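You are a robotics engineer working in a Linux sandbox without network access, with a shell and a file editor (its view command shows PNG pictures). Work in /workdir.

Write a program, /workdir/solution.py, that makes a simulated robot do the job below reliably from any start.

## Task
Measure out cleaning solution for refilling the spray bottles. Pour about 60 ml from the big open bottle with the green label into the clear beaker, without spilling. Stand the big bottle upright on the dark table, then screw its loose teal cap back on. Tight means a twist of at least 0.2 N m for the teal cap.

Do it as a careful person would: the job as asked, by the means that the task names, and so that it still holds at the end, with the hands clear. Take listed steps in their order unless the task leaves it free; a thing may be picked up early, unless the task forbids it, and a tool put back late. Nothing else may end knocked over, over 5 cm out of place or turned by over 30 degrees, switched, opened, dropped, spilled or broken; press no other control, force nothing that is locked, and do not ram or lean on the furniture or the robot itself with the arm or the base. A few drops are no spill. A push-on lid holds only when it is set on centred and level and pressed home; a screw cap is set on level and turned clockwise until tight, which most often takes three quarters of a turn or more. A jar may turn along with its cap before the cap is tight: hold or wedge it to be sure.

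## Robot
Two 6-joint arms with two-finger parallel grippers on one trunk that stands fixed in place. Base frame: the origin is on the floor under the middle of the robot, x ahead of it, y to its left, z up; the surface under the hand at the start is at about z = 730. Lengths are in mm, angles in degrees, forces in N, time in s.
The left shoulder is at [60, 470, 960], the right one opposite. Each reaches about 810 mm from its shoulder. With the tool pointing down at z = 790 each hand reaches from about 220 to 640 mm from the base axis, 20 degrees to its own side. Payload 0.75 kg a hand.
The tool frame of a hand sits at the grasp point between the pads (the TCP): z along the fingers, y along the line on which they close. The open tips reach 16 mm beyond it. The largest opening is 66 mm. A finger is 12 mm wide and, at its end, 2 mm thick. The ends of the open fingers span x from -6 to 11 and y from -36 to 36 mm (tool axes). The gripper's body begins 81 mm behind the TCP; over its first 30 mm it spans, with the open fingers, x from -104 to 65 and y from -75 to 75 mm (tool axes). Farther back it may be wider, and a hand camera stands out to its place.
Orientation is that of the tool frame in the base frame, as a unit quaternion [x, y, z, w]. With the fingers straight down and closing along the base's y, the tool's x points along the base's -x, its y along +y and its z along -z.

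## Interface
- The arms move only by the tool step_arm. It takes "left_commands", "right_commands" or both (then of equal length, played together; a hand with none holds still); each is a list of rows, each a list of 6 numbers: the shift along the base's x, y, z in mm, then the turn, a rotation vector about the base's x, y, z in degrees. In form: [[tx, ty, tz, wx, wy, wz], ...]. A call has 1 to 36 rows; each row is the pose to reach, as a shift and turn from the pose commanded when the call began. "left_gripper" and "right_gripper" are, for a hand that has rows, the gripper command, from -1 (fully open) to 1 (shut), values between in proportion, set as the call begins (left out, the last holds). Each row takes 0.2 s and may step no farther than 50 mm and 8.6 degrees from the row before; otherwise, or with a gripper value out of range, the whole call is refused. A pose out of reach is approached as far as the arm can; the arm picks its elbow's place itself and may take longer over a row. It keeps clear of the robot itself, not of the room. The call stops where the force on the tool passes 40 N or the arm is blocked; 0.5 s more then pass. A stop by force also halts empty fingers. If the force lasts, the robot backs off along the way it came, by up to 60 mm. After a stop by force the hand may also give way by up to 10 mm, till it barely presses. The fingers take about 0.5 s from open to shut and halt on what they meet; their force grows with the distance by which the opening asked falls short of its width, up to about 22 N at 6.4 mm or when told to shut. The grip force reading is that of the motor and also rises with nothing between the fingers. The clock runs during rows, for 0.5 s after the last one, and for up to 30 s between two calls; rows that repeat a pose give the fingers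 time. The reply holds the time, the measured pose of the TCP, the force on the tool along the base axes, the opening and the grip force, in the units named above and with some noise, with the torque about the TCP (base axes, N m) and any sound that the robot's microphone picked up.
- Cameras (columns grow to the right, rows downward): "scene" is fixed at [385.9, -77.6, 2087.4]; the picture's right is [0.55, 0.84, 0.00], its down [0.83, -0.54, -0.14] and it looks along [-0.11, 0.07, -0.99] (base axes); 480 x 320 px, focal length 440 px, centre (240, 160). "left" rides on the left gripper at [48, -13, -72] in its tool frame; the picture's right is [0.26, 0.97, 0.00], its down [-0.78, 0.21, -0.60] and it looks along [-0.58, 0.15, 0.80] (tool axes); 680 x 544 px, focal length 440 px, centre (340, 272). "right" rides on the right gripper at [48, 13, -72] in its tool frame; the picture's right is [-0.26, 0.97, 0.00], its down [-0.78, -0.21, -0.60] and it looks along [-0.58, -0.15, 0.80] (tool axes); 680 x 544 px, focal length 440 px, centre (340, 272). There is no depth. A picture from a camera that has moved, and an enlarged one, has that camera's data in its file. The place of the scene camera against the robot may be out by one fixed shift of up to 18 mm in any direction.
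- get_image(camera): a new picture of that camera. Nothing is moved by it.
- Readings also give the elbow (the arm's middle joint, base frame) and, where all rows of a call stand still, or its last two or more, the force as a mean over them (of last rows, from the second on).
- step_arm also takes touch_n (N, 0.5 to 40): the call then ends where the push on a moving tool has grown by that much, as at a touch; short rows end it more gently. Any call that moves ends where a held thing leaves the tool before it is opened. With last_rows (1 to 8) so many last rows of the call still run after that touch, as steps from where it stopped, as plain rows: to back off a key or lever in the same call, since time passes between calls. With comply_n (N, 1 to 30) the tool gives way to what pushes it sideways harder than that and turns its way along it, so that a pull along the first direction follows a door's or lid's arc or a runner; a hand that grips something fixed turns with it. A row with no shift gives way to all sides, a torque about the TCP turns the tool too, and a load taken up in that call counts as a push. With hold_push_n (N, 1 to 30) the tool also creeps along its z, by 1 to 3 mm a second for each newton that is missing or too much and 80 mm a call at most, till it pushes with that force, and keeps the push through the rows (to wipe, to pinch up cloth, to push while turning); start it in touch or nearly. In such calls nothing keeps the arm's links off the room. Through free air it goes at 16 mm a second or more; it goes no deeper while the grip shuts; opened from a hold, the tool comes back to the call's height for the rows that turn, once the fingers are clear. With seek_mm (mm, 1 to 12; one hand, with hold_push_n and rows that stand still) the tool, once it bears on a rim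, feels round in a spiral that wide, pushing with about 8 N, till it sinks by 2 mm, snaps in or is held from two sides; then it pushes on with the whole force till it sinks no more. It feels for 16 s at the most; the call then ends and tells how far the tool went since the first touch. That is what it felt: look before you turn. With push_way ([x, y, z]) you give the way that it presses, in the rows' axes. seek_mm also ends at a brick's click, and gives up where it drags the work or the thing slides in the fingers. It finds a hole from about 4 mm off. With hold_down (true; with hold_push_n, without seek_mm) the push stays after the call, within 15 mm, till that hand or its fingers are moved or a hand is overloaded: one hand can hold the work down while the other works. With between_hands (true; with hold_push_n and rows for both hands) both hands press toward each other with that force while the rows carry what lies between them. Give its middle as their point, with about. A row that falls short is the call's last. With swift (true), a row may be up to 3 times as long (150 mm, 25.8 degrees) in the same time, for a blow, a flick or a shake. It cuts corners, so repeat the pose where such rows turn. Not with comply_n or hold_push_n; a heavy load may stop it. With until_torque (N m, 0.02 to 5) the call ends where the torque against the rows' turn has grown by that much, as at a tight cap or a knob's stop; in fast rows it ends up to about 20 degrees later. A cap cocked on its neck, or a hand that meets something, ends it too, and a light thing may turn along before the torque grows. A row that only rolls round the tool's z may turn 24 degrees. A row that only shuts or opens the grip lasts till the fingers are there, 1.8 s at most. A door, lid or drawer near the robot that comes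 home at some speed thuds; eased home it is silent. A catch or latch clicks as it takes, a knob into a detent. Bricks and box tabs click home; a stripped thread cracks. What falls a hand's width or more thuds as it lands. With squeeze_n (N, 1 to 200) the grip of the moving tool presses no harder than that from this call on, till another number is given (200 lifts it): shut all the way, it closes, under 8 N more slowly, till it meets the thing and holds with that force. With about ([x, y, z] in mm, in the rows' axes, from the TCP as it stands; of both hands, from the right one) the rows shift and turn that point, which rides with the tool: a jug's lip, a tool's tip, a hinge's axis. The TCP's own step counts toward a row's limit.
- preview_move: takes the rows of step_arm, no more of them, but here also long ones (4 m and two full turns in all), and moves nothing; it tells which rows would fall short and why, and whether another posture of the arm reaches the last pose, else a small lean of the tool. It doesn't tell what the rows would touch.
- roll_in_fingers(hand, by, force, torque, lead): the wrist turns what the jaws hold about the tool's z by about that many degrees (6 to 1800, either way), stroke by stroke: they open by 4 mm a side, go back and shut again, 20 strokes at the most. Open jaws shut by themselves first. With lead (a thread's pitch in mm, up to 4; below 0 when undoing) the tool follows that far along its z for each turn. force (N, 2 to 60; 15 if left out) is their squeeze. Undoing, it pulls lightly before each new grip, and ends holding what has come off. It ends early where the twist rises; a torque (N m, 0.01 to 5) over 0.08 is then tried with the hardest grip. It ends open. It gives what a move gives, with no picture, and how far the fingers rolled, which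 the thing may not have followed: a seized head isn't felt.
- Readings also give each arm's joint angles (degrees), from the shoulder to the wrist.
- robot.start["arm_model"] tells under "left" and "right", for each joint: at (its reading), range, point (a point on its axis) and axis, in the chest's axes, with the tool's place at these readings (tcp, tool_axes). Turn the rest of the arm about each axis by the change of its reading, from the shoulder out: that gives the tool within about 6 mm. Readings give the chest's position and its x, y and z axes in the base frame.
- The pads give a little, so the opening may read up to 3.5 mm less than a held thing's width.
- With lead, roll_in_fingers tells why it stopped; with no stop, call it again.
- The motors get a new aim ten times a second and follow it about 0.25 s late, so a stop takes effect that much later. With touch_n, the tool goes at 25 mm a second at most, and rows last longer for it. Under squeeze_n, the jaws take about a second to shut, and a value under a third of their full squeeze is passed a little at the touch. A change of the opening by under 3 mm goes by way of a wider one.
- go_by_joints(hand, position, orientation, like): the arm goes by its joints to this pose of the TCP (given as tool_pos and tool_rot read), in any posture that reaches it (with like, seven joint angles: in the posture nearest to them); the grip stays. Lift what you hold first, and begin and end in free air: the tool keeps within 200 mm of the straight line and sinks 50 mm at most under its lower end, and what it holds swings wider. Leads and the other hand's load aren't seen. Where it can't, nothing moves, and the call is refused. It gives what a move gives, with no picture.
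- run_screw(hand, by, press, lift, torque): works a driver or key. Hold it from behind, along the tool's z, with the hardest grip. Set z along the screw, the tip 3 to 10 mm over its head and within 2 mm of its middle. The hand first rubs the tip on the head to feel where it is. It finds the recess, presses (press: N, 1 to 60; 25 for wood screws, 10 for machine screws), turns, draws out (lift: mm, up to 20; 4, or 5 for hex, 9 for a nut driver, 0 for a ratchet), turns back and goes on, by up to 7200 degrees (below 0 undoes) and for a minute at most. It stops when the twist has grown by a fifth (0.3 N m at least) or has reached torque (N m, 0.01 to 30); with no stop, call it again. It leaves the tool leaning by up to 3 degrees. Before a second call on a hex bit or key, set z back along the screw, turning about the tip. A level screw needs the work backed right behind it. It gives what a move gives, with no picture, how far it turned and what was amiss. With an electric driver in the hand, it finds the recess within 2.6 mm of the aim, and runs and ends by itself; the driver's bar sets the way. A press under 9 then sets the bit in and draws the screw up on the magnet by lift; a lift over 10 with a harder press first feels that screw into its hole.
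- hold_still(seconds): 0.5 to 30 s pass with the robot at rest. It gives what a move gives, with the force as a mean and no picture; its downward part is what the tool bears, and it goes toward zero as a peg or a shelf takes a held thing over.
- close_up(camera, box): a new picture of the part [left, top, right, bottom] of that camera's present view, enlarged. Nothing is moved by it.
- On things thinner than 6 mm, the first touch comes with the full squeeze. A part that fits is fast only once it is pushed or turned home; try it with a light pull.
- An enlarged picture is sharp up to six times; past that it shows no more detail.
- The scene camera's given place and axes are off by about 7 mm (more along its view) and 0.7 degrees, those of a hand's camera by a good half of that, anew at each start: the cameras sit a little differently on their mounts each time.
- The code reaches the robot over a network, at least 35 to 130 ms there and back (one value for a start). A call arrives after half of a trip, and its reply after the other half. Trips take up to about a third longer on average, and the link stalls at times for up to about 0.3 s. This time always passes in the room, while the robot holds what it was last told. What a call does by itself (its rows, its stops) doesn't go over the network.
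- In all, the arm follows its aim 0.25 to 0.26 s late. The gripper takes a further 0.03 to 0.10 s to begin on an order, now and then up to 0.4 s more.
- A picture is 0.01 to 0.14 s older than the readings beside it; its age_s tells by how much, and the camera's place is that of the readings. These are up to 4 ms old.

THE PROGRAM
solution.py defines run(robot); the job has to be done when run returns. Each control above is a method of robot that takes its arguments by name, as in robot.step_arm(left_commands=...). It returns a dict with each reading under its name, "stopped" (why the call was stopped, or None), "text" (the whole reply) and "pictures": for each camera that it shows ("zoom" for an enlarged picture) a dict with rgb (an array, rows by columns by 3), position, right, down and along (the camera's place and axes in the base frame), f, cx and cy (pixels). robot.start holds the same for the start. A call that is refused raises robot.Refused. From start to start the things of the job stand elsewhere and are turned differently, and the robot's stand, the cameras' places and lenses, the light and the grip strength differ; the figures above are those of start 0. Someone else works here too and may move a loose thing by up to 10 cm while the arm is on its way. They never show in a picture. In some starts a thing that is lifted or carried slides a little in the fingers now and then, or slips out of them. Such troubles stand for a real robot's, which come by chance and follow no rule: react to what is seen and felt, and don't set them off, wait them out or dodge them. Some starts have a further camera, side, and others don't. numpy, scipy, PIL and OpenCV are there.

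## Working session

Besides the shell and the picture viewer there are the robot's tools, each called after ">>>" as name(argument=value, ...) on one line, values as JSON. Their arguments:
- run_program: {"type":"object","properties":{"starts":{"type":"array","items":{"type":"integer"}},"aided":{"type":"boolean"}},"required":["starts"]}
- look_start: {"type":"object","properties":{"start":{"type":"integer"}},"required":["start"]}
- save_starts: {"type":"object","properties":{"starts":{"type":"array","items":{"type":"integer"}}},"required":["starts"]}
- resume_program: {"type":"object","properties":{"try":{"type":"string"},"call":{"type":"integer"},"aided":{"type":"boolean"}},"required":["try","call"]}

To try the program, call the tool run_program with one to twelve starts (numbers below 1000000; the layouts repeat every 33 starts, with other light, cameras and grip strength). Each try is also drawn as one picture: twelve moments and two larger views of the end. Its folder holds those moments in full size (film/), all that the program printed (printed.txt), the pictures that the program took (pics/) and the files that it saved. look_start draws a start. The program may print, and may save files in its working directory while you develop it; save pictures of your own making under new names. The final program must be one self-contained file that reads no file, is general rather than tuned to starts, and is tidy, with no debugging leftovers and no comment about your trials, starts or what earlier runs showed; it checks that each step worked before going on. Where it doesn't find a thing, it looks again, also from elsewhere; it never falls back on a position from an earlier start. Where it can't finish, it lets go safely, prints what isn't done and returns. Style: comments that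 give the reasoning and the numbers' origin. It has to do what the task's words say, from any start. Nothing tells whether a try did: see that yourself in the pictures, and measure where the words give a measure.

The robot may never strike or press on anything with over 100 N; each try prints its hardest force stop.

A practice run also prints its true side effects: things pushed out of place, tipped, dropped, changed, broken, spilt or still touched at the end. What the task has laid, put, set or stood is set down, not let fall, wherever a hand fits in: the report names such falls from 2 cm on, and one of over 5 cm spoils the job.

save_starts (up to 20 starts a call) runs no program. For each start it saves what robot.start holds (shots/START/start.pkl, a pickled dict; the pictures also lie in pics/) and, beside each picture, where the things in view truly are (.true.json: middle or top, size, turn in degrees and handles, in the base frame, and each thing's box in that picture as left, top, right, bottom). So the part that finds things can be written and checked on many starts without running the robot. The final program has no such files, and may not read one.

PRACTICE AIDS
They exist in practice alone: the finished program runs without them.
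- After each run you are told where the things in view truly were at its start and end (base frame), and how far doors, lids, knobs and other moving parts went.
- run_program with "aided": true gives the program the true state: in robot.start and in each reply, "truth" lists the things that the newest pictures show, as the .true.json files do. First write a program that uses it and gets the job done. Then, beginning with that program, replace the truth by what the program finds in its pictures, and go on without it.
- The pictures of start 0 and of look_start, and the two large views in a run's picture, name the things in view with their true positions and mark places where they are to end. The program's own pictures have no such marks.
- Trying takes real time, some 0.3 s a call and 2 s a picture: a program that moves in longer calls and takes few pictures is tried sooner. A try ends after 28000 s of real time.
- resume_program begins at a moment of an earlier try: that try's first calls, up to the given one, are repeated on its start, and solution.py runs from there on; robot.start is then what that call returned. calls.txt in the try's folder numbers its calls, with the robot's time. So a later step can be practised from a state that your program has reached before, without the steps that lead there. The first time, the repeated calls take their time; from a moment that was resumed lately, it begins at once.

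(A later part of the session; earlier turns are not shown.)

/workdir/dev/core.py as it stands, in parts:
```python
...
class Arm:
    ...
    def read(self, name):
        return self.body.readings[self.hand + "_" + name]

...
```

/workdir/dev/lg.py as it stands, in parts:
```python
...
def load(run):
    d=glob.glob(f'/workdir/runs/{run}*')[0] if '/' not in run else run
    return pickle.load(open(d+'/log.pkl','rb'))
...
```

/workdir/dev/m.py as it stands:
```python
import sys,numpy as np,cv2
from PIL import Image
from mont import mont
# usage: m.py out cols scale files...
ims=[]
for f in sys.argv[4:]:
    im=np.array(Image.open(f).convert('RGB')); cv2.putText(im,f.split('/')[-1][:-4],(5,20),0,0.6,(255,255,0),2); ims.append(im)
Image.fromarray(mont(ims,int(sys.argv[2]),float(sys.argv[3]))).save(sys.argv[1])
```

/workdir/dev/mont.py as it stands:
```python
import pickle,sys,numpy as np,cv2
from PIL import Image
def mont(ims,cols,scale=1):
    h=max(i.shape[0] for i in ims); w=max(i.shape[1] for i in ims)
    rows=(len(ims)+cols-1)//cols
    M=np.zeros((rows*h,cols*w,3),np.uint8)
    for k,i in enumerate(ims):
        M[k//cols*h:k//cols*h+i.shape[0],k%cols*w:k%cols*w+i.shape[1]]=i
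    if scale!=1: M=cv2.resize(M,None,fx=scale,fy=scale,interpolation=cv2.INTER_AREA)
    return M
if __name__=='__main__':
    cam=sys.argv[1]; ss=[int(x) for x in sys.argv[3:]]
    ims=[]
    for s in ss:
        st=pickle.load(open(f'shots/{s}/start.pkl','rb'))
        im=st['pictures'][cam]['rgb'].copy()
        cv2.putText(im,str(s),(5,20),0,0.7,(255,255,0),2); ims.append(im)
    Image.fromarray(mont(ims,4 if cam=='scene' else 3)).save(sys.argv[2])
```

```bash
cd /workdir; cat src/10_geometry.py src/20_arm.py
```

```text
import cv2
import numpy as np
from scipy.optimize import least_squares
from scipy.spatial.transform import Rotation

TABLE_Z = 730.0            # given in the task
UP = np.array([0.0, 0.0, 1.0])
HANDS = ("left", "right")


class Failure(Exception):
    """A step could not be done."""


# ---------------------------------------------------------------- geometry

def turn(vector):
    """Rotation matrix of a rotation vector in degrees."""
    return cv2.Rodrigues(np.radians(np.asarray(vector, float)))[0]


def turn_vector(matrix):
    return np.degrees(Rotation.from_matrix(matrix).as_rotvec())


def unit(vector):
    vector = np.asarray(vector, float)
    return vector / (np.linalg.norm(vector, axis=-1, keepdims=True) + 1e-12)


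def heading(yaw):
    """Level unit vector, yaw degrees to the left of straight ahead."""
    return np.array([np.cos(np.radians(yaw)), np.sin(np.radians(yaw)), 0.0])


def bearing(vector):
    return float(np.degrees(np.arctan2(vector[1], vector[0])))


def tool_axes(yaw, pitch):
    """Fingers towards yaw and pitch degrees below level, closing along a level line, the
    camera on the lower (or, pointing down, the rear) side."""
    z = heading(yaw) * np.cos(np.radians(pitch)) - UP * np.sin(np.radians(pitch))
    y = heading(yaw + 90)
    return np.column_stack([np.cross(y, z), y, z])


def above(place, height):
    """The point that high over the table at a place."""
    return np.array([place[0], place[1], TABLE_Z + height])


class View:
    """A picture with its pinhole camera; the rows of axes are right, down and along."""

    def __init__(self, picture, position=None, axes=None):
        self.picture = picture
        self.rgb = picture["rgb"]
        self.f = picture["f"]
        # The given centre counts from the picture's corner, arrays from a pixel's middle.
        self.centre = np.array([picture["cx"], picture["cy"]]) - 0.5
        if position is None:
            position = picture["position"]
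            u, _, v = np.linalg.svd([picture["right"], picture["down"], picture["along"]])
            axes = u @ v
        self.position, self.axes = np.array(position, float), axes

    def project(self, points):
        local = (np.asarray(points, float) - self.position) @ self.axes.T
        return self.centre + self.f * local[..., :2] / np.maximum(local[..., 2:], 1e-3)

    def rays(self, pixels):
        flat = (np.asarray(pixels, float) - self.centre) / self.f
        return np.concatenate([flat, np.ones_like(flat[..., :1])], -1) @ self.axes

    def on_plane(self, pixels, z):
        rays = self.rays(pixels)
        return self.position + rays * (z - self.position[2]) / rays[..., 2:]

    def inside(self, pixels, margin=0):
        size = np.array(self.rgb.shape[1::-1])
        return ((pixels >= margin) & (pixels <= size - 1 - margin)).all(-1)


def sample(image, pixels):
    """The image's values at fractional pixels, in the shape of the pixels' array."""
    flat = np.asarray(pixels, np.float32).reshape(-1, 2)
    count = len(flat)
    grid = np.resize(flat, (count // 1024 + 1, 1024, 2))     # remap wants sides under 32767
    values = cv2.remap(image, grid, None, cv2.INTER_LINEAR, borderMode=cv2.BORDER_REPLICATE)
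    return values.reshape(-1, *image.shape[2:])[:count].reshape(pixels.shape[:-1] + image.shape[2:])


def blur(image, sigma):
    return cv2.GaussianBlur(image, (0, 0), sigma)


# ---------------------------------------------------------------- the arms

JOINTS = [0, 1, 3, 4, 5, 6]      # the third of the seven readings is no joint on this arm
# The wrist is singular when straight, so rows can't lead from one of these postures to the other.
OVERHAND = np.array([45.0, 20, 0, 70, 0, 90, 0])       # wrist bent down
SIDEWAYS = np.array([45.0, 30, 0, 120, 0, -45, 0])     # wrist bent up
# Command minus reading (degrees) of a joint that has just moved up or down: friction and sag,
# measured on this type of arm. They are only first values, each move corrects them.
LAG_UP = np.array([0.16, -0.2, 0, 0.0, 0.1, 0.1, 0.1])
LAG_DOWN = np.array([-0.13, -2.4, 0, -0.75, -0.1, -0.2, -0.1])
ROW_MM, ROW_DEG, MAX_ROWS = 48.0, 8.3, 36              # just under step_arm's limits


class Arm:
    """One arm: its kinematics, the errors of its readings, and moves that make up for friction.
    Poses are (position, axes) and are true ones, unless said otherwise."""

    def __init__(self, body, hand):
        self.body, self.hand = body, hand
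        start = body.robot.start
        model = start["arm_model"][hand]
        chest, chest_axes = np.array(start["chest position"]), np.array(start["chest axes"])
        self.model_at = np.array(model["at"])
        self.limits = np.array(model["range"])
        self.points = chest + np.array(model["point"]) @ chest_axes
        self.joint_axes = unit(np.array(model["axis"]) @ chest_axes)
        self.model_tcp = chest + np.array(model["tcp"]) @ chest_axes
        self.model_axes = Rotation.from_matrix((np.array(model["tool_axes"]) @ chest_axes).T).as_matrix()
        self.shoulder = self.points[1]
        self.offsets = np.zeros(7)                     # true angle minus reading
        position, axes = self.read_pose()
        camera = View(start["pictures"][hand])
        self.camera_place = (camera.position - position) @ axes      # in the tool frame
        self.camera_axes = camera.axes @ axes
        self.given_mount = (self.camera_place, self.camera_axes)
        self.lag_up, self.lag_down = LAG_UP.copy(), LAG_DOWN.copy()
        self.command = self.angles()

    def forward(self, angles):
        """Pose and Jacobian (per degree) of the arm model at these angles."""
        axes, shift = np.eye(3), np.zeros(3)
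        spins, pivots = np.zeros((7, 3)), np.zeros((7, 3))
        for j in JOINTS:
            spins[j], pivots[j] = axes @ self.joint_axes[j], axes @ self.points[j] + shift
            axes = axes @ turn(self.joint_axes[j] * (angles[j] - self.model_at[j]))
            shift = pivots[j] - axes @ self.points[j]
        position = axes @ self.model_tcp + shift
        jacobian = np.vstack([np.radians(np.cross(spins, position - pivots)).T, spins.T])
        return position, axes @ self.model_axes, jacobian

    def inverse(self, position, axes, like):
        """Angles at which the arm model has this pose, by damped Newton steps, or None."""
        angles = np.array(like, float)
        weights = np.array([1, 1, 1, 3, 3, 3.0])       # a degree counts as 3 mm
        for _ in range(40):
            now, now_axes, jacobian = self.forward(angles)
            error = np.concatenate([position - now, turn_vector(axes @ now_axes.T)]) * weights
            if np.linalg.norm(error) < 0.02:
                return angles
            jacobian = jacobian * weights[:, None]
            step = jacobian.T @ np.linalg.solve(jacobian @ jacobian.T + 0.01 * np.eye(6), error)
            angles += step * min(1.0, 20 / np.abs(step).max())
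        return None

    def solve(self, position, axes, like, margin=0.0):
        """Readings at which the tool truly has this pose, margin inside the limits, or None."""
        angles = self.inverse(position, axes, like + self.offsets)
        if angles is None or angles[5] * like[5] < 0:
            return None
        angles = angles - self.offsets
        room = np.minimum(angles - self.limits[:, 0], self.limits[:, 1] - angles)
        # The arm is stretched at an elbow reading of 11; the wrist is singular at 0.
        if room[JOINTS].min() < margin or angles[3] < 12 + 3 * margin or abs(angles[5]) < 3 * margin:
            return None
        return angles

    def read(self, name):
        return self.body.readings[self.hand + "_" + name]

    def read_pose(self):
        return np.array(self.read("tool_pos")), Rotation.from_quat(self.read("tool_rot")).as_matrix()

    def angles(self, picture=None):
        """The joints' readings, refined by the tool's position, which is read more finely, or
        still better by the place that a picture of this hand states for its camera."""
        coarse = np.array(self.read("joint angles"))
        position, axes, jacobian = self.forward(coarse)
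        read_position, read_axes = self.read_pose()
        rounding = [2.0] * 3 + [4.0] * 3               # variances, as multiples of the joints'
        if picture is not None:
            camera = View(picture)
            read_axes = camera.axes.T @ self.given_mount[1]
            read_position, rounding = camera.position - read_axes @ self.given_mount[0], [0.1] * 3 + [0.01] * 3
        error = np.concatenate([read_position - position, turn_vector(read_axes @ axes.T)])
        return coarse + jacobian.T @ np.linalg.solve(jacobian @ jacobian.T + np.diag(rounding), error)

    def pose(self, angles=None):
        return self.forward((self.angles() if angles is None else angles) + self.offsets)[:2]

    def view(self, picture, angles=None):
        """A picture of this hand's camera, with the camera's true place."""
        position, axes = self.pose(self.angles(picture) if angles is None else angles)
        return View(picture, position + axes @ self.camera_place, self.camera_axes @ axes.T)

    def look(self):
        return self.view(self.body.robot.get_image(camera=self.hand)["pictures"][self.hand])

    def call(self, control, **arguments):
        return self.body.call(control, **arguments)

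    def send(self, commands, hold=1, grip=None, **options):
        """Play commanded joint angles as rows, in as many calls as it takes."""
        commands = list(commands) + [commands[-1]] * hold
        poses = [self.forward(angles)[:2] for angles in [self.command] + commands]
        rows = []
        for (before, before_axes), (after, after_axes), first, last in zip(
                poses, poses[1:], [self.command] + commands, commands):
            parts = int(max(np.linalg.norm(after - before) / ROW_MM,
                            np.linalg.norm(turn_vector(after_axes @ before_axes.T)) / ROW_DEG)) + 1
            rows += [first + (last - first) * (k + 1) / parts for k in range(parts)]
        if grip is not None:
            options[self.hand + "_gripper"] = grip
        while rows:
            origin, origin_axes, _ = self.forward(self.command)
            poses = [self.forward(angles)[:2] for angles in rows[:MAX_ROWS]]
            options[self.hand + "_commands"] = [
                np.concatenate([position - origin, turn_vector(axes @ origin_axes.T)]).tolist()
                for position, axes in poses]
            reply = self.call("step_arm", **options)
            self.command, rows = rows[:MAX_ROWS][-1], rows[MAX_ROWS:]
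            if reply["stopped"] or "out of reach" in reply["text"]:
                self.take_command()
                raise Failure("the %s arm was stopped: %s" % (self.hand, reply["stopped"] or reply["text"]))
        return reply

    def take_command(self):
        """Make the command known again after a call that has set it by itself."""
        self.jump(self.angles())

    def jump(self, angles):
        """Go to these readings by the joints, with the command midway between the two lags."""
        command = np.clip(angles + (self.lag_up + self.lag_down) / 2, *self.limits.T)
        position, axes, _ = self.forward(command)
        reply = self.call("go_by_joints", hand=self.hand, position=position.tolist(),
                          orientation=Rotation.from_matrix(axes).as_quat().tolist(), like=command.tolist())
        self.command = command
        if reply["stopped"]:
            raise Failure("the %s arm was stopped: %s" % (self.hand, reply["stopped"]))

    def follow(self, poses, **options):
        """Go through the poses, one a row. Each joint's command leads by its lag for the way
        in which it is to move; a joint that is to stay keeps its lead."""
        angles = begin = self.angles()
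        lead, way, commands = self.command - angles, np.zeros(7), []
        for position, axes in poses:
            target = self.solve(position, axes, angles)
            if target is None:
                raise Failure("the %s arm can't reach %s" % (self.hand, np.round(position)))
            change = target - angles
            moves = np.abs(change) > 0.02
            way = np.where(moves, np.sign(change), way)
            lead = np.where(moves, np.where(change > 0, self.lag_up, self.lag_down), lead)
            commands.append(target + lead)
            angles = target
        reply = self.send(commands, **options)
        self.learn_lags(begin, angles, way)
        return reply

    def learn_lags(self, begin, target, way):
        """A joint that fell short or ran over shows the lag of the way it was driven."""
        error = np.clip(target - self.angles(), -1, 1)
        long_move = np.abs(target - begin) > 3         # the sag may have changed: shift both lags
        self.lag_up += error * np.where(way > 0, 1, 0.7 * long_move)
        self.lag_down += error * np.where(way < 0, 1, 0.7 * long_move)
        overlap = np.maximum(self.lag_down - self.lag_up, 0)
        self.lag_up += overlap * (way <= 0)
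        self.lag_down -= overlap * (way > 0)

    def move(self, position, axes=None, step=20.0, step_deg=6.0, within=None, **options):
        """Go in a straight line, step mm a row; then correct till within so many mm."""
        begin, begin_axes = self.pose()
        axes = begin_axes if axes is None else axes
        self.follow(line((begin, begin_axes), (position, axes), step, step_deg), **options)
        for _ in range(5 if within else 0):
            if np.linalg.norm(self.pose()[0] - position) < within:
                break
            self.follow([(position, axes)], **options)

    def set_grip(self, command, **options):
        self.send([self.command], hold=3, grip=command, **options)
        return self.read("width")


def line(first, last, step, step_deg):
    """Poses along a straight line, without the first."""
    shift, spin = last[0] - first[0], turn_vector(last[1] @ first[1].T)
    count = int(max(np.linalg.norm(shift) / step, np.linalg.norm(spin) / step_deg)) + 1
    return [(first[0] + shift * k / count, turn(spin * k / count) @ first[1]) for k in range(1, count + 1)]


class Body:
    """The robot with its latest readings, its arms and its scene camera."""

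    def __init__(self, robot):
        self.robot = robot
        self.readings = dict(robot.start)
        self.arms = {hand: Arm(self, hand) for hand in HANDS}
        self.scene = View(robot.start["pictures"]["scene"])

    def call(self, control, **arguments):
        try:
            reply = getattr(self.robot, control)(**arguments)
        except self.robot.Refused as refusal:
            raise Failure("%s was refused: %s" % (control, refusal))
        self.readings.update(reply)
        return reply

    def scene_view(self, picture):
        return View(picture, self.scene.position, self.scene.axes)

    def close_up(self, camera, box):
        return self.robot.close_up(camera=camera, box=[int(side) for side in box])["pictures"]["zoom"]
```

```bash
cd /workdir; cat src/30_calibration.py dev/rec.py dev/e2.py dev/build.py dev/lg.py
```

```text
# ---------------------------------------------------------------- edges

def log_colours(view, sigma=0.8):
    """Logarithms make contrast independent of light and exposure; 8 damps the grain in the dark."""
    return blur(np.log(view.rgb.astype(np.float32) + 8), sigma)


def line_points(view, first, last, count):
    """Pixels along a straight edge in space, and their normals."""
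    pixels = view.project(first + (last - first) * np.linspace(0.1, 0.9, count)[:, None])
    along = unit(pixels[-1] - pixels[0])
    return pixels, np.tile([-along[1], along[0]], (count, 1))


def steps_across(image, pixels, normals, reach, spacing=0.5):
    """The offsets, and at each the image's step over 2 px along the normals."""
    offsets = np.arange(-reach, reach + 0.01, spacing)
    places = pixels[:, None] + offsets[:, None] * normals[:, None]
    return offsets, sample(image, places + normals[:, None]) - sample(image, places - normals[:, None])


# ---------------------------------------------------------------- the fingers in their own camera

TIP_Z = 16.0               # given: the tips reach this far beyond the TCP
TIP_X = 3.7                # their middle lies this far to the camera's side of it (measured)


def finger_edges(width):
    """The straight edges that outline the fingers in the hand's camera (tool frame), as
    triangulated from pictures at three openings: the tip, the inner side and the back."""
    edges = []
    for side in (-1, 1):
        tip = np.array([TIP_X, side * width / 2, TIP_Z])
        edges += [(tip + [4.9, 0, 0], tip - [4.9, 0, 0]),
                  (tip - [4.9, 0, 0], tip + [-19.5, side * 4.1, -40]),
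                  (tip + [4.9, side * 2.6, 0], tip + [11.9, side * 18.1, -35])]
    return edges


def finger_mask(arm, picture, width, margin=7):
    """Where the fingers hide the picture."""
    view = View(picture, arm.camera_place, arm.camera_axes)
    mask = np.zeros(view.rgb.shape[:2], np.uint8)
    edges = finger_edges(width)
    for tip, inner, back in (edges[:3], edges[3:]):
        corners = [view.project(np.array(edge)) for edge in (inner, back)]
        outline = [pixel for first, last in corners for pixel in (first, first + 10 * (last - first))]
        cv2.fillConvexPoly(mask, cv2.convexHull(np.int32(outline + [view.project(tip[0])])), 1)
    return cv2.dilate(mask, np.ones((2 * margin + 1,) * 2, np.uint8)) > 0


def find_finger_edges(arm, pictures, width):
    """Pixels on each finger edge. The fingers stay put while the background changes, so their
    edges add up over the pictures."""
    image = blur(np.mean([np.log(p["rgb"].astype(np.float32).mean(2) + 8) for p in pictures], 0), 1.0)
    edges = finger_edges(width)

    def outline(place):
        view = View(pictures[0], place, arm.camera_axes)
        pixels, normals = map(np.concatenate, zip(*[line_points(view, *edge, 12) for edge in edges]))
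        middles = view.project([[0, -width / 2 - 8, -5], [0, width / 2 + 8, -5]]).repeat(36, 0)
        return pixels, normals * np.sign(((pixels - middles) * normals).sum(1))[:, None], view.inside(pixels, 4)

    place = arm.camera_place
    for reach, spacing in ((9, 1.5), (1.5, 0.5)):      # the mount is off by about 4 mm
        smooth = blur(image, 1.5 * spacing)
        shifts = np.mgrid[(slice(-reach, reach + 0.01, spacing),) * 3].reshape(3, -1).T
        pixels, normals, seen = outline(place)
        # Over so few millimetres the pixels move in proportion.
        motion = np.stack([outline(place + axis)[0] - outline(place - axis)[0] for axis in np.eye(3)]) / 2
        places = (pixels + np.einsum("sa,apc->spc", shifts, motion))[:, seen]
        steps = sample(smooth, places + 2 * normals[seen]) - sample(smooth, places - 2 * normals[seen])
        place = place + shifts[np.clip(steps, 0, 0.4).sum(1).argmax()]
    pixels, normals, seen = outline(place)
    offsets, steps = steps_across(image, pixels, normals, 4, 0.2)
    found = pixels + offsets[steps.argmax(1)][:, None] * normals
    good = seen & (steps.max(1) > 0.05)
    return [(edge, found[k * 12:k * 12 + 12][good[k * 12:k * 12 + 12]]) for k, edge in enumerate(edges)]


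# ---------------------------------------------------------------- the table seen from above

PLAN_CORNER = np.array([130.0, -700.0])    # the plan covers what the arms can reach of the table
PLAN_MM = 1.5                              # a pixel's size; its rows run along x, its columns along y
PLAN_SHAPE = (560, 940)


def plan_pixels(points):
    return (np.asarray(points, float)[..., 1::-1] - PLAN_CORNER[::-1]) / PLAN_MM


def plan_points(pixels, z=TABLE_Z):
    flat = PLAN_CORNER + np.asarray(pixels, float)[..., ::-1] * PLAN_MM
    return np.concatenate([flat, np.full_like(flat[..., :1], z)], -1)


def to_plan(view, image, z=TABLE_Z, hidden=None):
    """The image laid on the level plane at height z, and where the view shows that plane."""
    camera = np.array([[view.f, 0, view.centre[0]], [0, view.f, view.centre[1]], [0, 0, 1]])
    origin = np.append(PLAN_CORNER, z) - view.position
    mapping = camera @ view.axes @ np.column_stack([[0, PLAN_MM, 0], [PLAN_MM, 0, 0], origin])
    flags = cv2.INTER_LINEAR | cv2.WARP_INVERSE_MAP
    plan = cv2.warpPerspective(image, mapping, PLAN_SHAPE[::-1], flags=flags, borderMode=cv2.BORDER_REPLICATE)
    # Views flatter than 25 degrees show the table too foreshortened.
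    rays = view.rays(np.mgrid[:image.shape[0], :image.shape[1]][::-1].transpose(1, 2, 0))
    usable = unit(rays)[..., 2] < -np.sin(np.radians(25))
    if hidden is not None:
        usable &= ~hidden
    seen = cv2.warpPerspective(usable.astype(np.float32), mapping, PLAN_SHAPE[::-1], flags=flags) > 0.99
    return plan, seen


def masked_blur(image, mask, sigma):
    mask = mask.astype(np.float32)
    return blur(image * mask, sigma) / (blur(mask, sigma) + 1e-6)


def marbling(view, hidden=None):
    """The table's pattern of 3 to 15 mm at even contrast, and where it shows. Contrast over 5 %
    comes from things or glare, which differ from view to view."""
    grey, seen = to_plan(view, blur(view.rgb.astype(np.float32).sum(2), 0.6), hidden=hidden)
    grey = np.log(grey + 10)
    pattern = masked_blur(grey, seen, 1.0) - masked_blur(grey, seen, 4.0)
    contrast = np.sqrt(masked_blur(pattern ** 2, seen, 5.0))
    seen &= contrast < 0.05
    return (np.clip(pattern / (contrast + 0.002), -2.5, 2.5) * seen).astype(np.float32), seen


def match_marbling(view, hidden, table, reach_mm, half=16):
    """Pairs of a pixel in the view and the pixel of the table's plan that shows the same spot."""
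    pattern, seen = marbling(view, hidden)
    reach = int(reach_mm / PLAN_MM)
    padded = np.pad(table, reach)
    pairs = []
    for row in range(half, PLAN_SHAPE[0] - half, half):
        for column in range(half, PLAN_SHAPE[1] - half, half):
            patch = np.s_[row - half:row + half + 1, column - half:column + half + 1]
            if seen[patch].mean() < 0.8 or np.count_nonzero(table[patch]) < 2 * half ** 2:
                continue
            window = padded[row - half:row + half + 2 * reach + 1, column - half:column + half + 2 * reach + 1]
            likeness = cv2.matchTemplate(window, pattern[patch], cv2.TM_CCORR) / (pattern[patch] ** 2).sum()
            j, i = np.unravel_index(likeness.argmax(), likeness.shape)
            if likeness[j, i] > 0.35 and 0 < min(i, j) and max(i, j) < 2 * reach:
                fine = [(a - c) / (2 * (a - 2 * b + c) - 1e-9)        # the top of a parabola
                        for a, b, c in (likeness[j, i - 1:i + 2], likeness[j - 1:j + 2, i])]
                pairs.append([column, row, column + i - reach + fine[0], row + j - reach + fine[1]])
    pairs = np.array(pairs).reshape(-1, 4)
    if len(pairs) >= 12:
        _, agree = cv2.findHomography(pairs[:, :2], pairs[:, 2:], cv2.RANSAC, 1.5)
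        if agree is not None and agree.sum() >= 12:
            pairs = pairs[agree.ravel() > 0]
            return view.project(plan_points(pairs[:, :2])), pairs[:, 2:]
    return np.zeros((0, 2)), np.zeros((0, 2))


def calibrate(body, tiles, shots):
    """Find the errors of the joints' readings and of the three cameras' places.

    The readings are off by up to 6 degrees, mostly as a fixed offset in each joint. The hands'
    cameras see the same marbling as the scene camera (tiles), so the offsets are those that make
    all views (shots: arm, readings, picture) agree; the fingers tie each camera to its tool."""
    scene = body.scene
    patterns = [marbling(body.scene_view(tile)) for tile in tiles]
    table = (sum(p for p, _ in patterns) / np.maximum(sum(s.astype(int) for _, s in patterns), 1)).astype(np.float32)
    arms = list(body.arms.values())
    mounts = [(arm.camera_place, arm.camera_axes) for arm in arms]
    fingers = [find_finger_edges(arm, [s[2] for s in shots if s[0] is arm], arm.read("width")) for arm in arms]
    # The stated sizes of the errors: scene camera (mm, degrees); then joints and camera of each arm.
    spread = np.array([15] * 3 + [0.7] * 3 + ([1.5, 1, 1, 3, 3, 3] + [4] * 3 + [0.4] * 3) * 2)

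    def apply(errors):
        body.scene = View(scene.picture, scene.position + errors[:3], scene.axes @ turn(errors[3:6]))
        for arm, (place, axes), own in zip(arms, mounts, errors[6:].reshape(2, 12)):
            arm.offsets[JOINTS] = own[:6]
            arm.camera_place, arm.camera_axes = place + own[6:9], axes @ turn(own[9:])

    def misfit(errors, matches):
        apply(errors)
        parts = [errors / spread]
        for (arm, angles, picture), (pixels, scene_pixels) in zip(shots, matches):
            # One picture's matches share its small unmodelled error, so many count for little more than few.
            weight = min(1.0, 5 / np.sqrt(len(pixels) + 1))
            spots = body.scene.on_plane(scene_pixels, TABLE_Z)
            parts.append(weight * (arm.view(picture, angles).project(spots) - pixels).ravel())
        for arm, edges in zip(arms, fingers):
            view = View(body.robot.start["pictures"][arm.hand], arm.camera_place, arm.camera_axes)
            for edge, pixels in edges:
                ends, normals = line_points(view, *edge, 2)
                parts.append((pixels - ends[0]) @ normals[0])
        return np.concatenate(parts)

    errors = np.zeros(len(spread))
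    for reach in (66, 12):         # at first 6 degrees and the scene camera's shift may add up
        fitted, matches = body.scene, []
        for arm, angles, picture in shots:
            view = arm.view(picture, angles)
            # The table's plan was drawn with the scene camera as given: shift the view into that frame.
            spin = scene.axes.T @ fitted.axes
            middle = fitted.on_plane(fitted.centre, TABLE_Z)
            view = View(picture, scene.on_plane(scene.centre, TABLE_Z) + (view.position - middle), view.axes)
            pixels, spots = match_marbling(view, finger_mask(arm, picture, arm.read("width")), table, reach)
            matches.append((pixels, scene.project(plan_points(spots))))
        errors = least_squares(misfit, errors, args=(matches,), loss="soft_l1", x_scale=spread, max_nfev=30).x
        apply(errors)
    return errors, matches, misfit(errors, matches)


# ---- development only
import pickle as _pk, traceback as _tb
np.set_printoptions(suppress=True,linewidth=200,precision=2)
class Rec:
    def __init__(s,r): s.r=r; s.start=r.start; s.Refused=r.Refused; s.log=[('start',{},r.start)]
    def __getattr__(s,n):
        f=getattr(s.r,n)
        def g(**k):
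            o=f(**k); s.log.append((n,k,o)); return o
        return g
KEEP={}
def run(robot):
    r=Rec(robot)
    try: go(r)
    except Exception: _tb.print_exc(file=__import__('sys').stdout)
    finally:
        _pk.dump(r.log,open('log.pkl','wb')); _pk.dump(KEEP,open('keep.pkl','wb'))
def show(a,tag=''):
    p,R=a.pose(); print(tag,a.hand[0],'t',a.body.readings['time_s'],'#',len(a.body.robot.log)-1,p.round(1),'q',a.angles().round(0),'F',a.read('wrist_force'),'w',a.read('width'),a.read('gripper_force'))
def truth(r,name):
    for n,k,o in r.log[::-1]:
        for t in o.get('truth',[]) or []:
            if t['name']==name: return t
def survey_cached(b):
    import hashlib,os
    r=b.robot; key='/workdir/dev/cache_'+str(int(r.start['pictures']['scene']['position'][0]*10))+'_'+str(int(r.start['pictures']['scene']['position'][1]*10))+'.pkl'
    L,R=b.arms['left'],b.arms['right']
    shots=[(a,a.angles(),r.start['pictures'][a.hand]) for a in(L,R)]
    def park(a): a.jump(a.solve(np.array([300,a.shoulder[1],1100]),tool_axes(0,90),OVERHAND*[0,1,1,1,1,1,1]))
    for a in(L,R): park(a)
    if os.path.exists(key):
        b.scene.position,b.scene.axes,A=_pk.load(open(key,'rb'))
        for a,x in zip(b.arms.values(),A): a.offsets,a.camera_place,a.camera_axes=x
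        return
    tiles=[b.close_up('scene',[i*160,j*106,i*160+160,j*106+107]) for i in range(3) for j in range(3)]
    for a,s in((L,1),(R,-1)):
        for x,y,z,yaw,pitch in((380,330,1050,-30,100),(450,200,1000,-90,105),(400,100,1030,-10,105),(380,200,1000,-130,95),(420,130,960,-50,75)):
            a.jump(a.solve(np.array([x,s*y,z]),tool_axes(s*yaw,pitch),OVERHAND)); a.call('hold_still',seconds=0.5); p=a.look().picture; shots.append((a,a.angles(p),p))
        park(a)
    calibrate(b,tiles,shots)
    x=(b.scene.position,b.scene.axes,[(a.offsets,a.camera_place,a.camera_axes) for a in b.arms.values()])
    KEEP['cal']=x
    try: _pk.dump(x,open(key,'wb'))
    except Exception as e: print('no cache',e, key)
def go(r):
    b=Body(r); L,R=b.arms['left'],b.arms['right']
    B=np.array(truth(r,'solution bottle')['centre']);K=np.array(truth(r,'lab beaker')['centre'])
    survey_cached(b); KEEP['cal']=(b.scene.position,b.scene.axes,[(a.offsets,a.camera_place,a.camera_axes) for a in b.arms.values()])
    def jump(a,p,ax,like): a.jump(a.solve(np.array(p,float),ax,like))
    yaw=bearing(B-L.shoulder); ax=tool_axes(yaw,12); G=above(B,78)+8*heading(yaw)
    jump(L,above(B,250)-80*heading(yaw),ax,SIDEWAYS)
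    L.move(G-75*heading(yaw),ax,within=1); L.look(); show(L)
    L.move(G-45*heading(yaw),ax,step=6,within=0.7); L.look(); show(L)
    L.move(G,ax,step=3); L.look(); show(L); print(G,truth(r,'solution bottle'))
    L.set_grip(1); L.look(); show(L); print(truth(r,'solution bottle'))
    p,A=L.pose(); foot=A.T@(above(B,0)-p); axis=A.T@UP
    L.move(G+[0,0,40],ax,step=8,within=1); L.look(); show(L); print(truth(r,'solution bottle'),L.lag_up,L.lag_down)
    L.move(G+[0,0,130],ax,step=15)
    oy=bearing(K-R.shoulder); jump(R,above(K,250)-230*heading(oy),tool_axes(oy,30),SIDEWAYS)
    R.move(above(K,110)-170*heading(oy),tool_axes(oy,40)); show(R); R.look()
    py=bearing(K-L.shoulder); d=heading(py-90); A0=tool_axes(py,12)
    def pour_pose(t,h):
        Q=turn(np.cross(UP,d)*t); A=Q@A0
        lip=foot+axis*155.5+A0.T@d*9.5
        return above(K,h)-5*d-A@lip,A
    L.move(*pour_pose(0,280),step=15); show(L)
    L.follow([pour_pose(t,np.interp(t,[0,30,50,65],[280,230,175,145])) for t in np.arange(3,66.1,3)]); show(L)
    def obs(tag):
        v=R.look(); u=v.project(above(K,75)); b.close_up('right',[u[0]-170,max(0,u[1]-136),u[0]+170,max(0,u[1]-136)+272]); show(L,tag); print('   ',truth(r,'solution bottle'),repr(b.readings['text'][-150:]) if 'sound' in b.readings['text'] else '')
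    obs('66'); L.look()
    for t in np.arange(68,80.1,2):
        L.follow([pour_pose(t,140)],hold=5); obs(str(t))
    L.look(); r.get_image(camera='scene')
    for k in range(2): L.call('hold_still',seconds=3); obs('wait')
    L.follow([pour_pose(t,np.interp(t,[0,30,50,65,80],[280,230,175,145,140])) for t in np.arange(75,-1,-5)]); obs('back')
    S=np.array([400,-60]); yaw=bearing(above(S,0)-L.shoulder); ax=tool_axes(yaw,12)
    L.move(above(S,125)-ax@foot,ax,step=15); L.move(above(S,15)-ax@foot,ax,step=15,within=1); show(L); L.look(); print(truth(r,'solution bottle'))
    for h in(8,4,0,-3,-6):
        L.move(above(S,h)-ax@foot,ax,step=3); L.look(); show(L,str(h)); print(truth(r,'solution bottle'))
    L.set_grip(-1); L.look(); show(L); print(truth(r,'solution bottle'))
    obs('end')
import glob,sys
src=''.join(open(f).read() for f in sorted(glob.glob('/workdir/src/*.py')))
open('/workdir/dev/core.py','w').write(src)
if len(sys.argv)>1:
    src+='\n'+open('/workdir/dev/rec.py').read()+'\n'+open('/workdir/dev/'+sys.argv[1]).read()
open('/workdir/solution.py','w').write(src)
compile(src,'solution.py','exec')
import pickle,sys,numpy as np,cv2,glob
from PIL import Image
from mont import mont
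np.set_printoptions(suppress=True,linewidth=200,precision=2)
def load(run):
    d=glob.glob(f'/workdir/runs/{run}*')[0] if '/' not in run else run
    return pickle.load(open(d+'/log.pkl','rb'))
def pics(L): return [(i,k.get('camera'),n,list(o['pictures'].values())[0]) for i,(n,k,o) in enumerate(L) if n in('get_image','close_up')]
def state(L,i):
    s={}
    for n,k,o in L[:i+1]: s.update(o)
    return s
def sheet(ims,cols,scale=1,out='/tmp/a.png'):
    o=[]
    for t,im in ims:
        im=np.ascontiguousarray(im).copy(); cv2.putText(im,str(t),(5,22),0,0.7,(255,255,0),2); o.append(im)
    Image.fromarray(mont(o,cols,scale)).save(out)
if __name__=='__main__':
    L=load(sys.argv[1]); P=pics(L)
    if len(sys.argv)==2: print(' '.join(f"{i}{c[0]}{'z' if n=='close_up' else ''}" for i,c,n,p in P))
    else:
        D={i:p for i,c,n,p in P}
        sheet([(i,D[int(i)]['rgb']) for i in sys.argv[4:]],int(sys.argv[2]),float(sys.argv[3]))
```

```bash
cd /workdir; ls runs/008_start22 runs/008_start22/film; python3 dev/lg.py 008; cat runs/008_start22/printed.txt | head -60
```

```text
runs/008_start22:
calls.txt
film
film.png
keep.pkl
log.pkl
pics
printed.txt
solution.py

runs/008_start22/film:
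00_0s.png
01_10s.png
02_16s.png
03_28s.png
04_40s.png
05_60s.png
06_71s.png
07_77s.png
08_90s.png
09_102s.png
10_108s.png
11_115s.png
3sz 4sz 5sz 6sz 7sz 8sz 9sz 10sz 11sz 14l 17l 20l 23l 26l 30r 33r 36r 39r 42r 47l 54l 56l 58l 65l 69r 72r 73rz 74l 76r 77rz 79r 80rz 82r 83rz 85r 86rz 88r 89rz
 l t 63.7 # 47 [323.1  30.8 807.7] q [ 61.  43.   0. 124.  -2. -66.  -3.] F [-4.9, 6.4, 11.4] w 66.1 0.1
 l t 71.1 # 54 [338.5   5.5 807.8] q [ 61.  44.   0. 118.  -2. -61.  -3.] F [5.0, -7.8, -15.4] w 66.1 0.1
 l t 75.3 # 56 [363.1 -31.6 807.6] q [ 60.  47.   0. 107.  -2. -53.  -3.] F [-7.1, 12.6, 8.2] w 66.1 0.1
[362.12 -32.86 808.  ] {'name': 'solution bottle', 'centre': [360.0, -29.0, 808.0], 'size': [64.0, 64.0, 156.0], 'yaw': -100.0, 'tilt': 0, 'foot_top_z': [730.0, 885.0]}
 l t 77.1 # 58 [363.6 -32.1 807.5] q [ 60.  47.   0. 107.  -2. -53.  -3.] F [-7.2, 10.3, 10.5] w 60.0 33.3
{'name': 'solution bottle', 'centre': [358.0, -30.0, 808.0], 'size': [64.0, 64.0, 156.0], 'yaw': -101.0, 'tilt': 0, 'foot_top_z': [730.0, 886.0]}
 l t 84.6 # 65 [361.4 -33.6 848.6] q [ 60.  41.   0. 109.  -3. -49.  -3.] F [-7.2, 10.1, 6.7] w 60.0 32.9
{'name': 'solution bottle', 'centre': [356.0, -32.0, 849.0], 'size': [64.0, 64.0, 156.0], 'yaw': -101.0, 'tilt': 0, 'foot_top_z': [771.0, 927.0]} [ 0.07 -0.6   0.   -0.13  0.12 -0.55  0.3 ] [-0.12 -3.26  0.   -0.97  0.12 -0.61  0.07]
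 r t 92.5 # 68 [419.1 -60.9 843.2] q [ 47.  28.   0. 111.   3.  -6.   2.] F [-13.3, -16.8, 6.8] w 65.8 0.0
 l t 96.3 # 70 [542.1  78.6 928.9] q [ 40.  32.   0. 102.  -7. -33.   1.] F [-14.9, 12.2, 2.2] w 59.7 31.9
 l t 101.7 # 71 [590.4 126.8 869.8] q [ 36.  46.   0.  98.   5. -53. -72.] F [-11.3, 9.4, 13.3] w 59.5 31.8
66 l t 101.7 # 73 [590.4 126.8 869.8] q [ 36.  46.   0.  98.   5. -53. -72.] F [-11.3, 9.4, 13.3] w 59.5 31.8
    {'name': 'solution bottle', 'centre': [584.0, 122.0, 870.0], 'size': [64.0, 64.0, 156.0], 'yaw': -43.0, 'tilt': 67, 'foot_top_z': [797.0, 942.0]} 
68.0 l t 103.9 # 77 [591.2 128.4 870.7] q [ 36.  47.   0.  98.   5. -54. -74.] F [-8.3, 8.2, 21.8] w 59.5 31.8
    {'name': 'solution bottle', 'centre': [584.0, 124.0, 871.0], 'size': [64.0, 64.0, 156.0], 'yaw': -40.0, 'tilt': 69, 'foot_top_z': [800.0, 941.0]} 
70.0 l t 106.0 # 80 [590.9 127.7 871.2] q [ 36.  47.   0.  98.   5. -54. -76.] F [-7.6, 9.8, 25.8] w 59.3 31.7
    {'name': 'solution bottle', 'centre': [584.0, 123.0, 871.0], 'size': [64.0, 64.0, 156.0], 'yaw': -39.0, 'tilt': 71, 'foot_top_z': [803.0, 940.0]} 
72.0 l t 108.2 # 83 [591.6 129.1 871. ] q [ 36.  47.   0.  98.   5. -54. -78.] F [-3.7, 7.9, 28.7] w 59.3 31.6
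    {'name': 'solution bottle', 'centre': [585.0, 124.0, 871.0], 'size': [64.0, 64.0, 156.0], 'yaw': -37.0, 'tilt': 72, 'foot_top_z': [804.0, 937.0]} 
74.0 l t 110.4 # 86 [590.4 127.9 870.8] q [ 36.  47.   0.  98.   5. -54. -80.] F [3.2, 3.5, 34.4] w 59.3 31.7
    {'name': 'solution bottle', 'centre': [583.0, 123.0, 871.0], 'size': [64.0, 64.0, 156.0], 'yaw': -35.0, 'tilt': 74, 'foot_top_z': [806.0, 935.0]} 
76.0 l t 112.5 # 89 [587.3 126.1 871.9] q [ 37.  47.   0.  99.   5. -55. -83.] F [3.4, 1.1, 37.7] w 59.3 30.9
    {'name': 'solution bottle', 'centre': [580.0, 122.0, 872.0], 'size': [64.0, 64.0, 156.0], 'yaw': -33.0, 'tilt': 77, 'foot_top_z': [810.0, 933.0]} 
Traceback (most recent call last):
  File "solution.py", line 543, in run
    try: go(r)
         ~~^^^
  File "solution.py", line 602, in go
    L.follow([pour_pose(t,140)],hold=5); obs(str(t))
    ~~~~~~~~^^^^^^^^^^^^^^^^^^^^^^^^^^^
  File "solution.py", line 262, in follow
    reply = self.send(commands, **options)
  File "solution.py", line 230, in send
    raise Failure("the %s arm was stopped: %s" % (self.hand, reply["stopped"] or reply["text"]))
<run_path>.Failure: the left arm was stopped: stopped in row 2 (left hand): the force on the tool passed its limit at 48 N (the readings are from after the stop); the commanded pose is now the measured one
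```

View /workdir/start0/pics/000_scene.png

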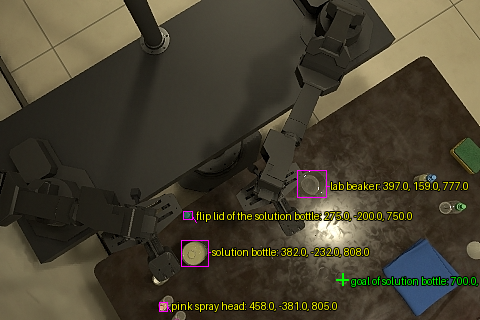

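```bash
cd /workdir; ls shots/0 shots/0/pics; python3 - <<'E'
import json,glob
for f in sorted(glob.glob('shots/0/pics/*scene*.true.json')): print(open(f).read())
E
python3 dev/lg.py 008 3 0.7 69 73 89 74 58 47
```

```text
shots/0:
pics
start.pkl

shots/0/pics:
000_left.json
000_left.png
000_left.true.json
000_right.json
000_right.png
000_right.true.json
000_scene.json
000_scene.png
000_scene.true.json
{"time_s": 0.0, "things": [{"name": "solution bottle", "centre": [382.0, -232.0, 808.0], "size": [64.0, 64.0, 156.0], "yaw": 160.0, "tilt": 0, "foot_top_z": [730.0, 885.0], "box": [181, 240, 208, 266]}, {"name": "lab beaker", "centre": [397.0, 159.0, 777.0], "size": [75.0, 71.0, 95.0], "yaw": 18.0, "tilt": 0, "foot_top_z": [730.0, 825.0], "box": [297, 170, 326, 197]}, {"name": "dark table", "top": [700.0, 92.0, 730.0], "size": [860.0, 1200.0], "yaw": 180.0}, {"name": "white spray button", "centre": [388.0, -355.0, 839.0], "handles": [[388.0, -355.0, 845.0]], "moves": "slides", "axis": [0.0, 0.0, -1.0], "now": -0.0, "shut_open": [0.0, 5.0]}, {"name": "flip lid of the solution bottle", "centre": [275.0, -200.0, 750.0], "handles": [[275.0, -187.0, 747.0]], "moves": "turns", "axis": [1.0, 0.0, 0.0], "pivot": [275.0, -213.0, 745.0], "now": -0.0, "shut_open": [0.0, 150.0], "box": [183, 211, 192, 219]}, {"name": "teal cap", "centre": [275.0, -200.0, 740.0], "size": [26.0, 26.0, 20.0], "yaw": 180.0, "tilt": 0, "foot_top_z": [730.0, 750.0]}, {"name": "white spray head", "centre": [388.0, -355.0, 807.0], "size": [21.0, 21.0, 51.0], "yaw": 70.0, "tilt": 0, "foot_top_z": [782.0, 833.0]}, {"name": "pink spray button", "centre": [458.0, -381.0, 837.0], "handles": [[458.0, -381.0, 843.0]], "moves": "slides", "axis": [0.0, 0.0, -1.0], "now": -0.0, "shut_open": [0.0, 5.0]}, {"name": "pink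 spray head", "centre": [458.0, -381.0, 805.0], "size": [21.0, 21.0, 51.0], "yaw": -140.0, "tilt": 0, "foot_top_z": [780.0, 831.0], "box": [159, 302, 167, 311]}, {"name": "purple spray button", "centre": [515.0, -373.0, 837.0], "handles": [[515.0, -373.0, 843.0]], "moves": "slides", "axis": [0.0, 0.0, -1.0], "now": -0.0, "shut_open": [0.0, 5.0]}, {"name": "white-topped spray bottle", "centre": [388.0, -355.0, 777.0], "size": [38.0, 38.0, 94.0], "yaw": 70.0, "tilt": 0, "foot_top_z": [730.0, 824.0]}, {"name": "dip tube of the white head", "centre": [387.0, -351.0, 756.0], "moves": "turns", "axis": [0.98, 0.17, 0.0], "pivot": [388.0, -355.0, 782.0], "now": -0.1, "shut_open": [-32.0, 32.0]}, {"name": "purple spray head", "centre": [515.0, -373.0, 805.0], "size": [21.0, 21.0, 51.0], "yaw": -30.0, "tilt": 0, "foot_top_z": [780.0, 831.0]}]}
```

View /tmp/a.png

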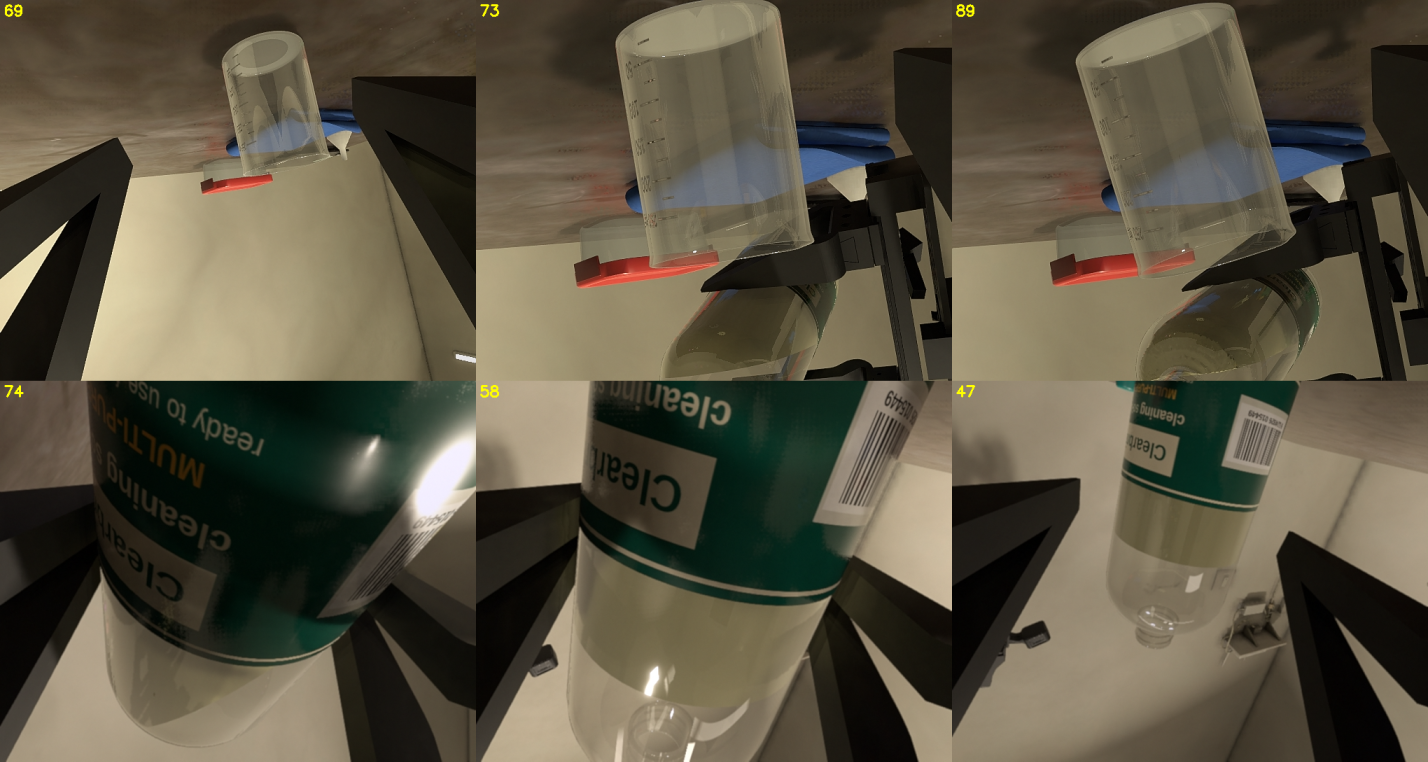

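```bash
cd /workdir; cat dev/tab.py; python3 - <<'E'
import json,glob,pickle,numpy as np
np.set_printoptions(suppress=True,linewidth=200,precision=0)
for s in range(33):
    st=pickle.load(open(f'shots/{s}/start.pkl','rb'))
    T={}
    for f in glob.glob(f'shots/{s}/pics/*.true.json'):
        for t in json.load(open(f))['things']: T[t['name']]=t
    ch=np.array(st['chest position']);A=np.array(st['chest axes'])
    sh=[ch+np.array(st['arm_model'][h]['point'][1])@A for h in('left','right')]
    o=f'{s:2d} '
    for n in('solution bottle','lab beaker','teal cap'):
        if n in T:
            c=np.array(T[n]['centre'][:2]); o+=f"{n[:3]}({c[0]:.0f},{c[1]:.0f}) L{np.linalg.norm(c-sh[0][:2]):.0f} R{np.linalg.norm(c-sh[1][:2]):.0f} | "
    print(o, list(st['pictures'])[3:], sh[0].round(0))
print(st['arm_model']['left']['range'])
E
```

```text
import json,glob,pickle,os
for s in sorted(int(x) for x in os.listdir('shots')):
    th={}
    for f in glob.glob(f'shots/{s}/pics/*.true.json'):
        for t in json.load(open(f))['things']: th[t['name']]=t
    st=pickle.load(open(f'shots/{s}/start.pkl','rb'))
    def g(n):
        t=th.get(n)
        if not t: return '-'
        return f"{[int(x) for x in t.get('centre',t.get('top'))]} {[int(x) for x in t['size']]} y{int(t['yaw'])}"
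    print(s,'B',g('solution bottle'),'K',g('lab beaker'),'C',g('teal cap'),'T',g('dark table'), list(st['pictures']))
    print('    ',[(n[:6],[int(x) for x in t['centre'][:2]]) for n,t in th.items() if 'spray head' in n], st['left_tool_pos'],st['right_tool_pos'],st['chest position'],st['pictures']['scene']['position'])
 0 sol(382,-232) L772 R400 | lab(397,159) L458 R714 | tea(275,-200) L704 R345 |  [] [ 60. 470. 960.]
 1 sol(444,-92) L681 R539 | lab(514,50) L618 R690 | tea(313,-200) L716 R370 |  [] [ 60. 470. 960.]
 2 sol(459,-59) L663 R573 | lab(373,141) L454 R687 |  [] [ 60. 470. 960.]
 3 sol(577,126) L621 R789 | lab(518,255) L506 R858 | tea(400,-20) L596 R564 |  [] [ 60. 470. 960.]
 4 sol(254,-112) L613 R407 | lab(422,-11) L602 R585 |  [] [ 60. 470. 960.]
 5 sol(455,-46) L650 R580 | lab(488,111) L558 R722 | tea(400,-274) L818 R393 |  [] [ 60. 470. 960.]
 6 sol(347,-70) L612 R492 | lab(378,91) L495 R645 |  [] [ 60. 470. 960.]
 7 sol(390,-83) L644 R509 | lab(543,34) L650 R698 | tea(318,-200) L718 R374 |  [] [ 60. 470. 960.]
 8 sol(540,-95) L741 R609 | lab(523,115) L583 R746 | tea(400,-76) L643 R520 |  [] [ 60. 470. 960.]
 9 sol(566,-197) L837 R575 | lab(506,14) L638 R658 | tea(400,-271) L815 R394 |  [] [ 60. 470. 960.]
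10 sol(301,-118) L635 R427 | lab(339,33) L518 R575 | tea(360,-200) L734 R404 |  [] [ 60. 470. 960.]
11 sol(592,-135) L805 R629 | lab(546,159) L577 R795 | tea(450,-259) L827 R444 |  [] [ 60. 470. 960.]
12 sol(527,-10) L670 R655 | lab(414,119) L499 R687 | tea(400,-153) L710 R465 |  [] [ 60. 470. 960.]
13 sol(577,-213) L857 R577 | lab(607,66) L680 R766 | tea(480,-200) L791 R499 |  [] [ 60. 470. 960.]
14 sol(450,129) L518 R715 | lab(339,216) L377 R741 | tea(400,-52) L623 R539 |  [] [ 60. 470. 960.]
15 sol(412,37) L558 R617 | lab(301,321) L283 R827 | tea(332,-21) L561 R525 |  [] [ 60. 470. 960.]
16 sol(403,-159) L716 R463 | lab(447,21) L593 R625 |  [] [ 60. 470. 960.]
17 sol(469,-26) L643 R604 | lab(578,117) L627 R783 | tea(366,-200) L736 R408 |  [] [ 60. 470. 960.]
18 sol(571,-141) L796 R608 | lab(582,3) L700 R705 | tea(400,-263) L808 R398 |  [] [ 60. 470. 960.]
19 sol(409,-52) L628 R545 | lab(585,-48) L738 R674 | tea(419,-200) L760 R449 |  ['side'] [ 60. 470. 960.]
20 sol(575,-174) L824 R594 | lab(449,28) L589 R632 | tea(400,-266) L811 R396 |  ['side'] [ 60. 470. 960.]
21 sol(405,-54) L627 R541 | lab(293,114) L426 R629 | tea(274,-200) L703 R345 |  [] [ 60. 470. 960.]
22 sol(358,-26) L579 R535 | lab(527,71) L614 R715 | tea(391,-200) L747 R427 |  [] [ 60. 470. 960.]
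23 sol(450,-38) L641 R582 | lab(592,31) L690 R731 | tea(439,-200) L770 R465 |  [] [ 60. 470. 960.]
24 sol(447,-220) L791 R461 | lab(468,8) L616 R629 | tea(400,-302) L843 R379 |  [] [ 60. 470. 960.]
25 sol(509,19) L636 R664 | lab(634,112) L676 R818 | tea(515,-200) L810 R529 |  ['side'] [ 60. 470. 960.]
26 sol(395,-209) L757 R425 | lab(393,13) L565 R587 |  [] [ 60. 470. 960.]
27 sol(587,-115) L787 R635 | lab(562,10) L681 R694 | tea(577,-200) L846 R583 |  [] [ 60. 470. 960.]
28 sol(425,-22) L613 R578 | lab(365,99) L480 R646 | tea(350,-154) L688 R429 |  [] [ 60. 470. 960.]
29 sol(537,-95) L739 R607 | lab(405,205) L435 R758 | tea(317,-200) L717 R373 |  [] [ 60. 470. 960.]
30 sol(506,74) L596 R704 | lab(601,307) L565 R947 | tea(450,-83) L676 R550 |  [] [ 60. 470. 960.]
31 sol(474,-189) L778 R500 | lab(422,87) L527 R664 | tea(308,-200) L714 R367 |  [] [ 60. 470. 960.]
32 sol(367,-119) L664 R466 | lab(543,74) L625 R728 | tea(328,-250) L768 R347 |  ['side'] [ 60. 470. 960.]
[[-175.0, 175.0], [-104.0, 70.0], [0.0, 0.0], [2.0, 178.0], [-175.0, 175.0], [-105.0, 126.0], [-175.0, 175.0]]
```

```bash
cd /workdir; python3 dev/m.py /tmp/a.png 2 1 runs/008_start22/film/06_71s.png runs/008_start22/film/07_77s.png runs/008_start22/film/09_102s.png runs/008_start22/film/11_115s.png; ls runs/008_start22/pics | head -5; python3 -c "
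from PIL import Image; print(Image.open('/tmp/a.png').size, Image.open('/workdir/runs/008_start22/film.png').size)"
```

```text
000_left.json
000_left.png
000_right.json
000_right.png
000_scene.json
(1280, 800) (1280, 1000)
```

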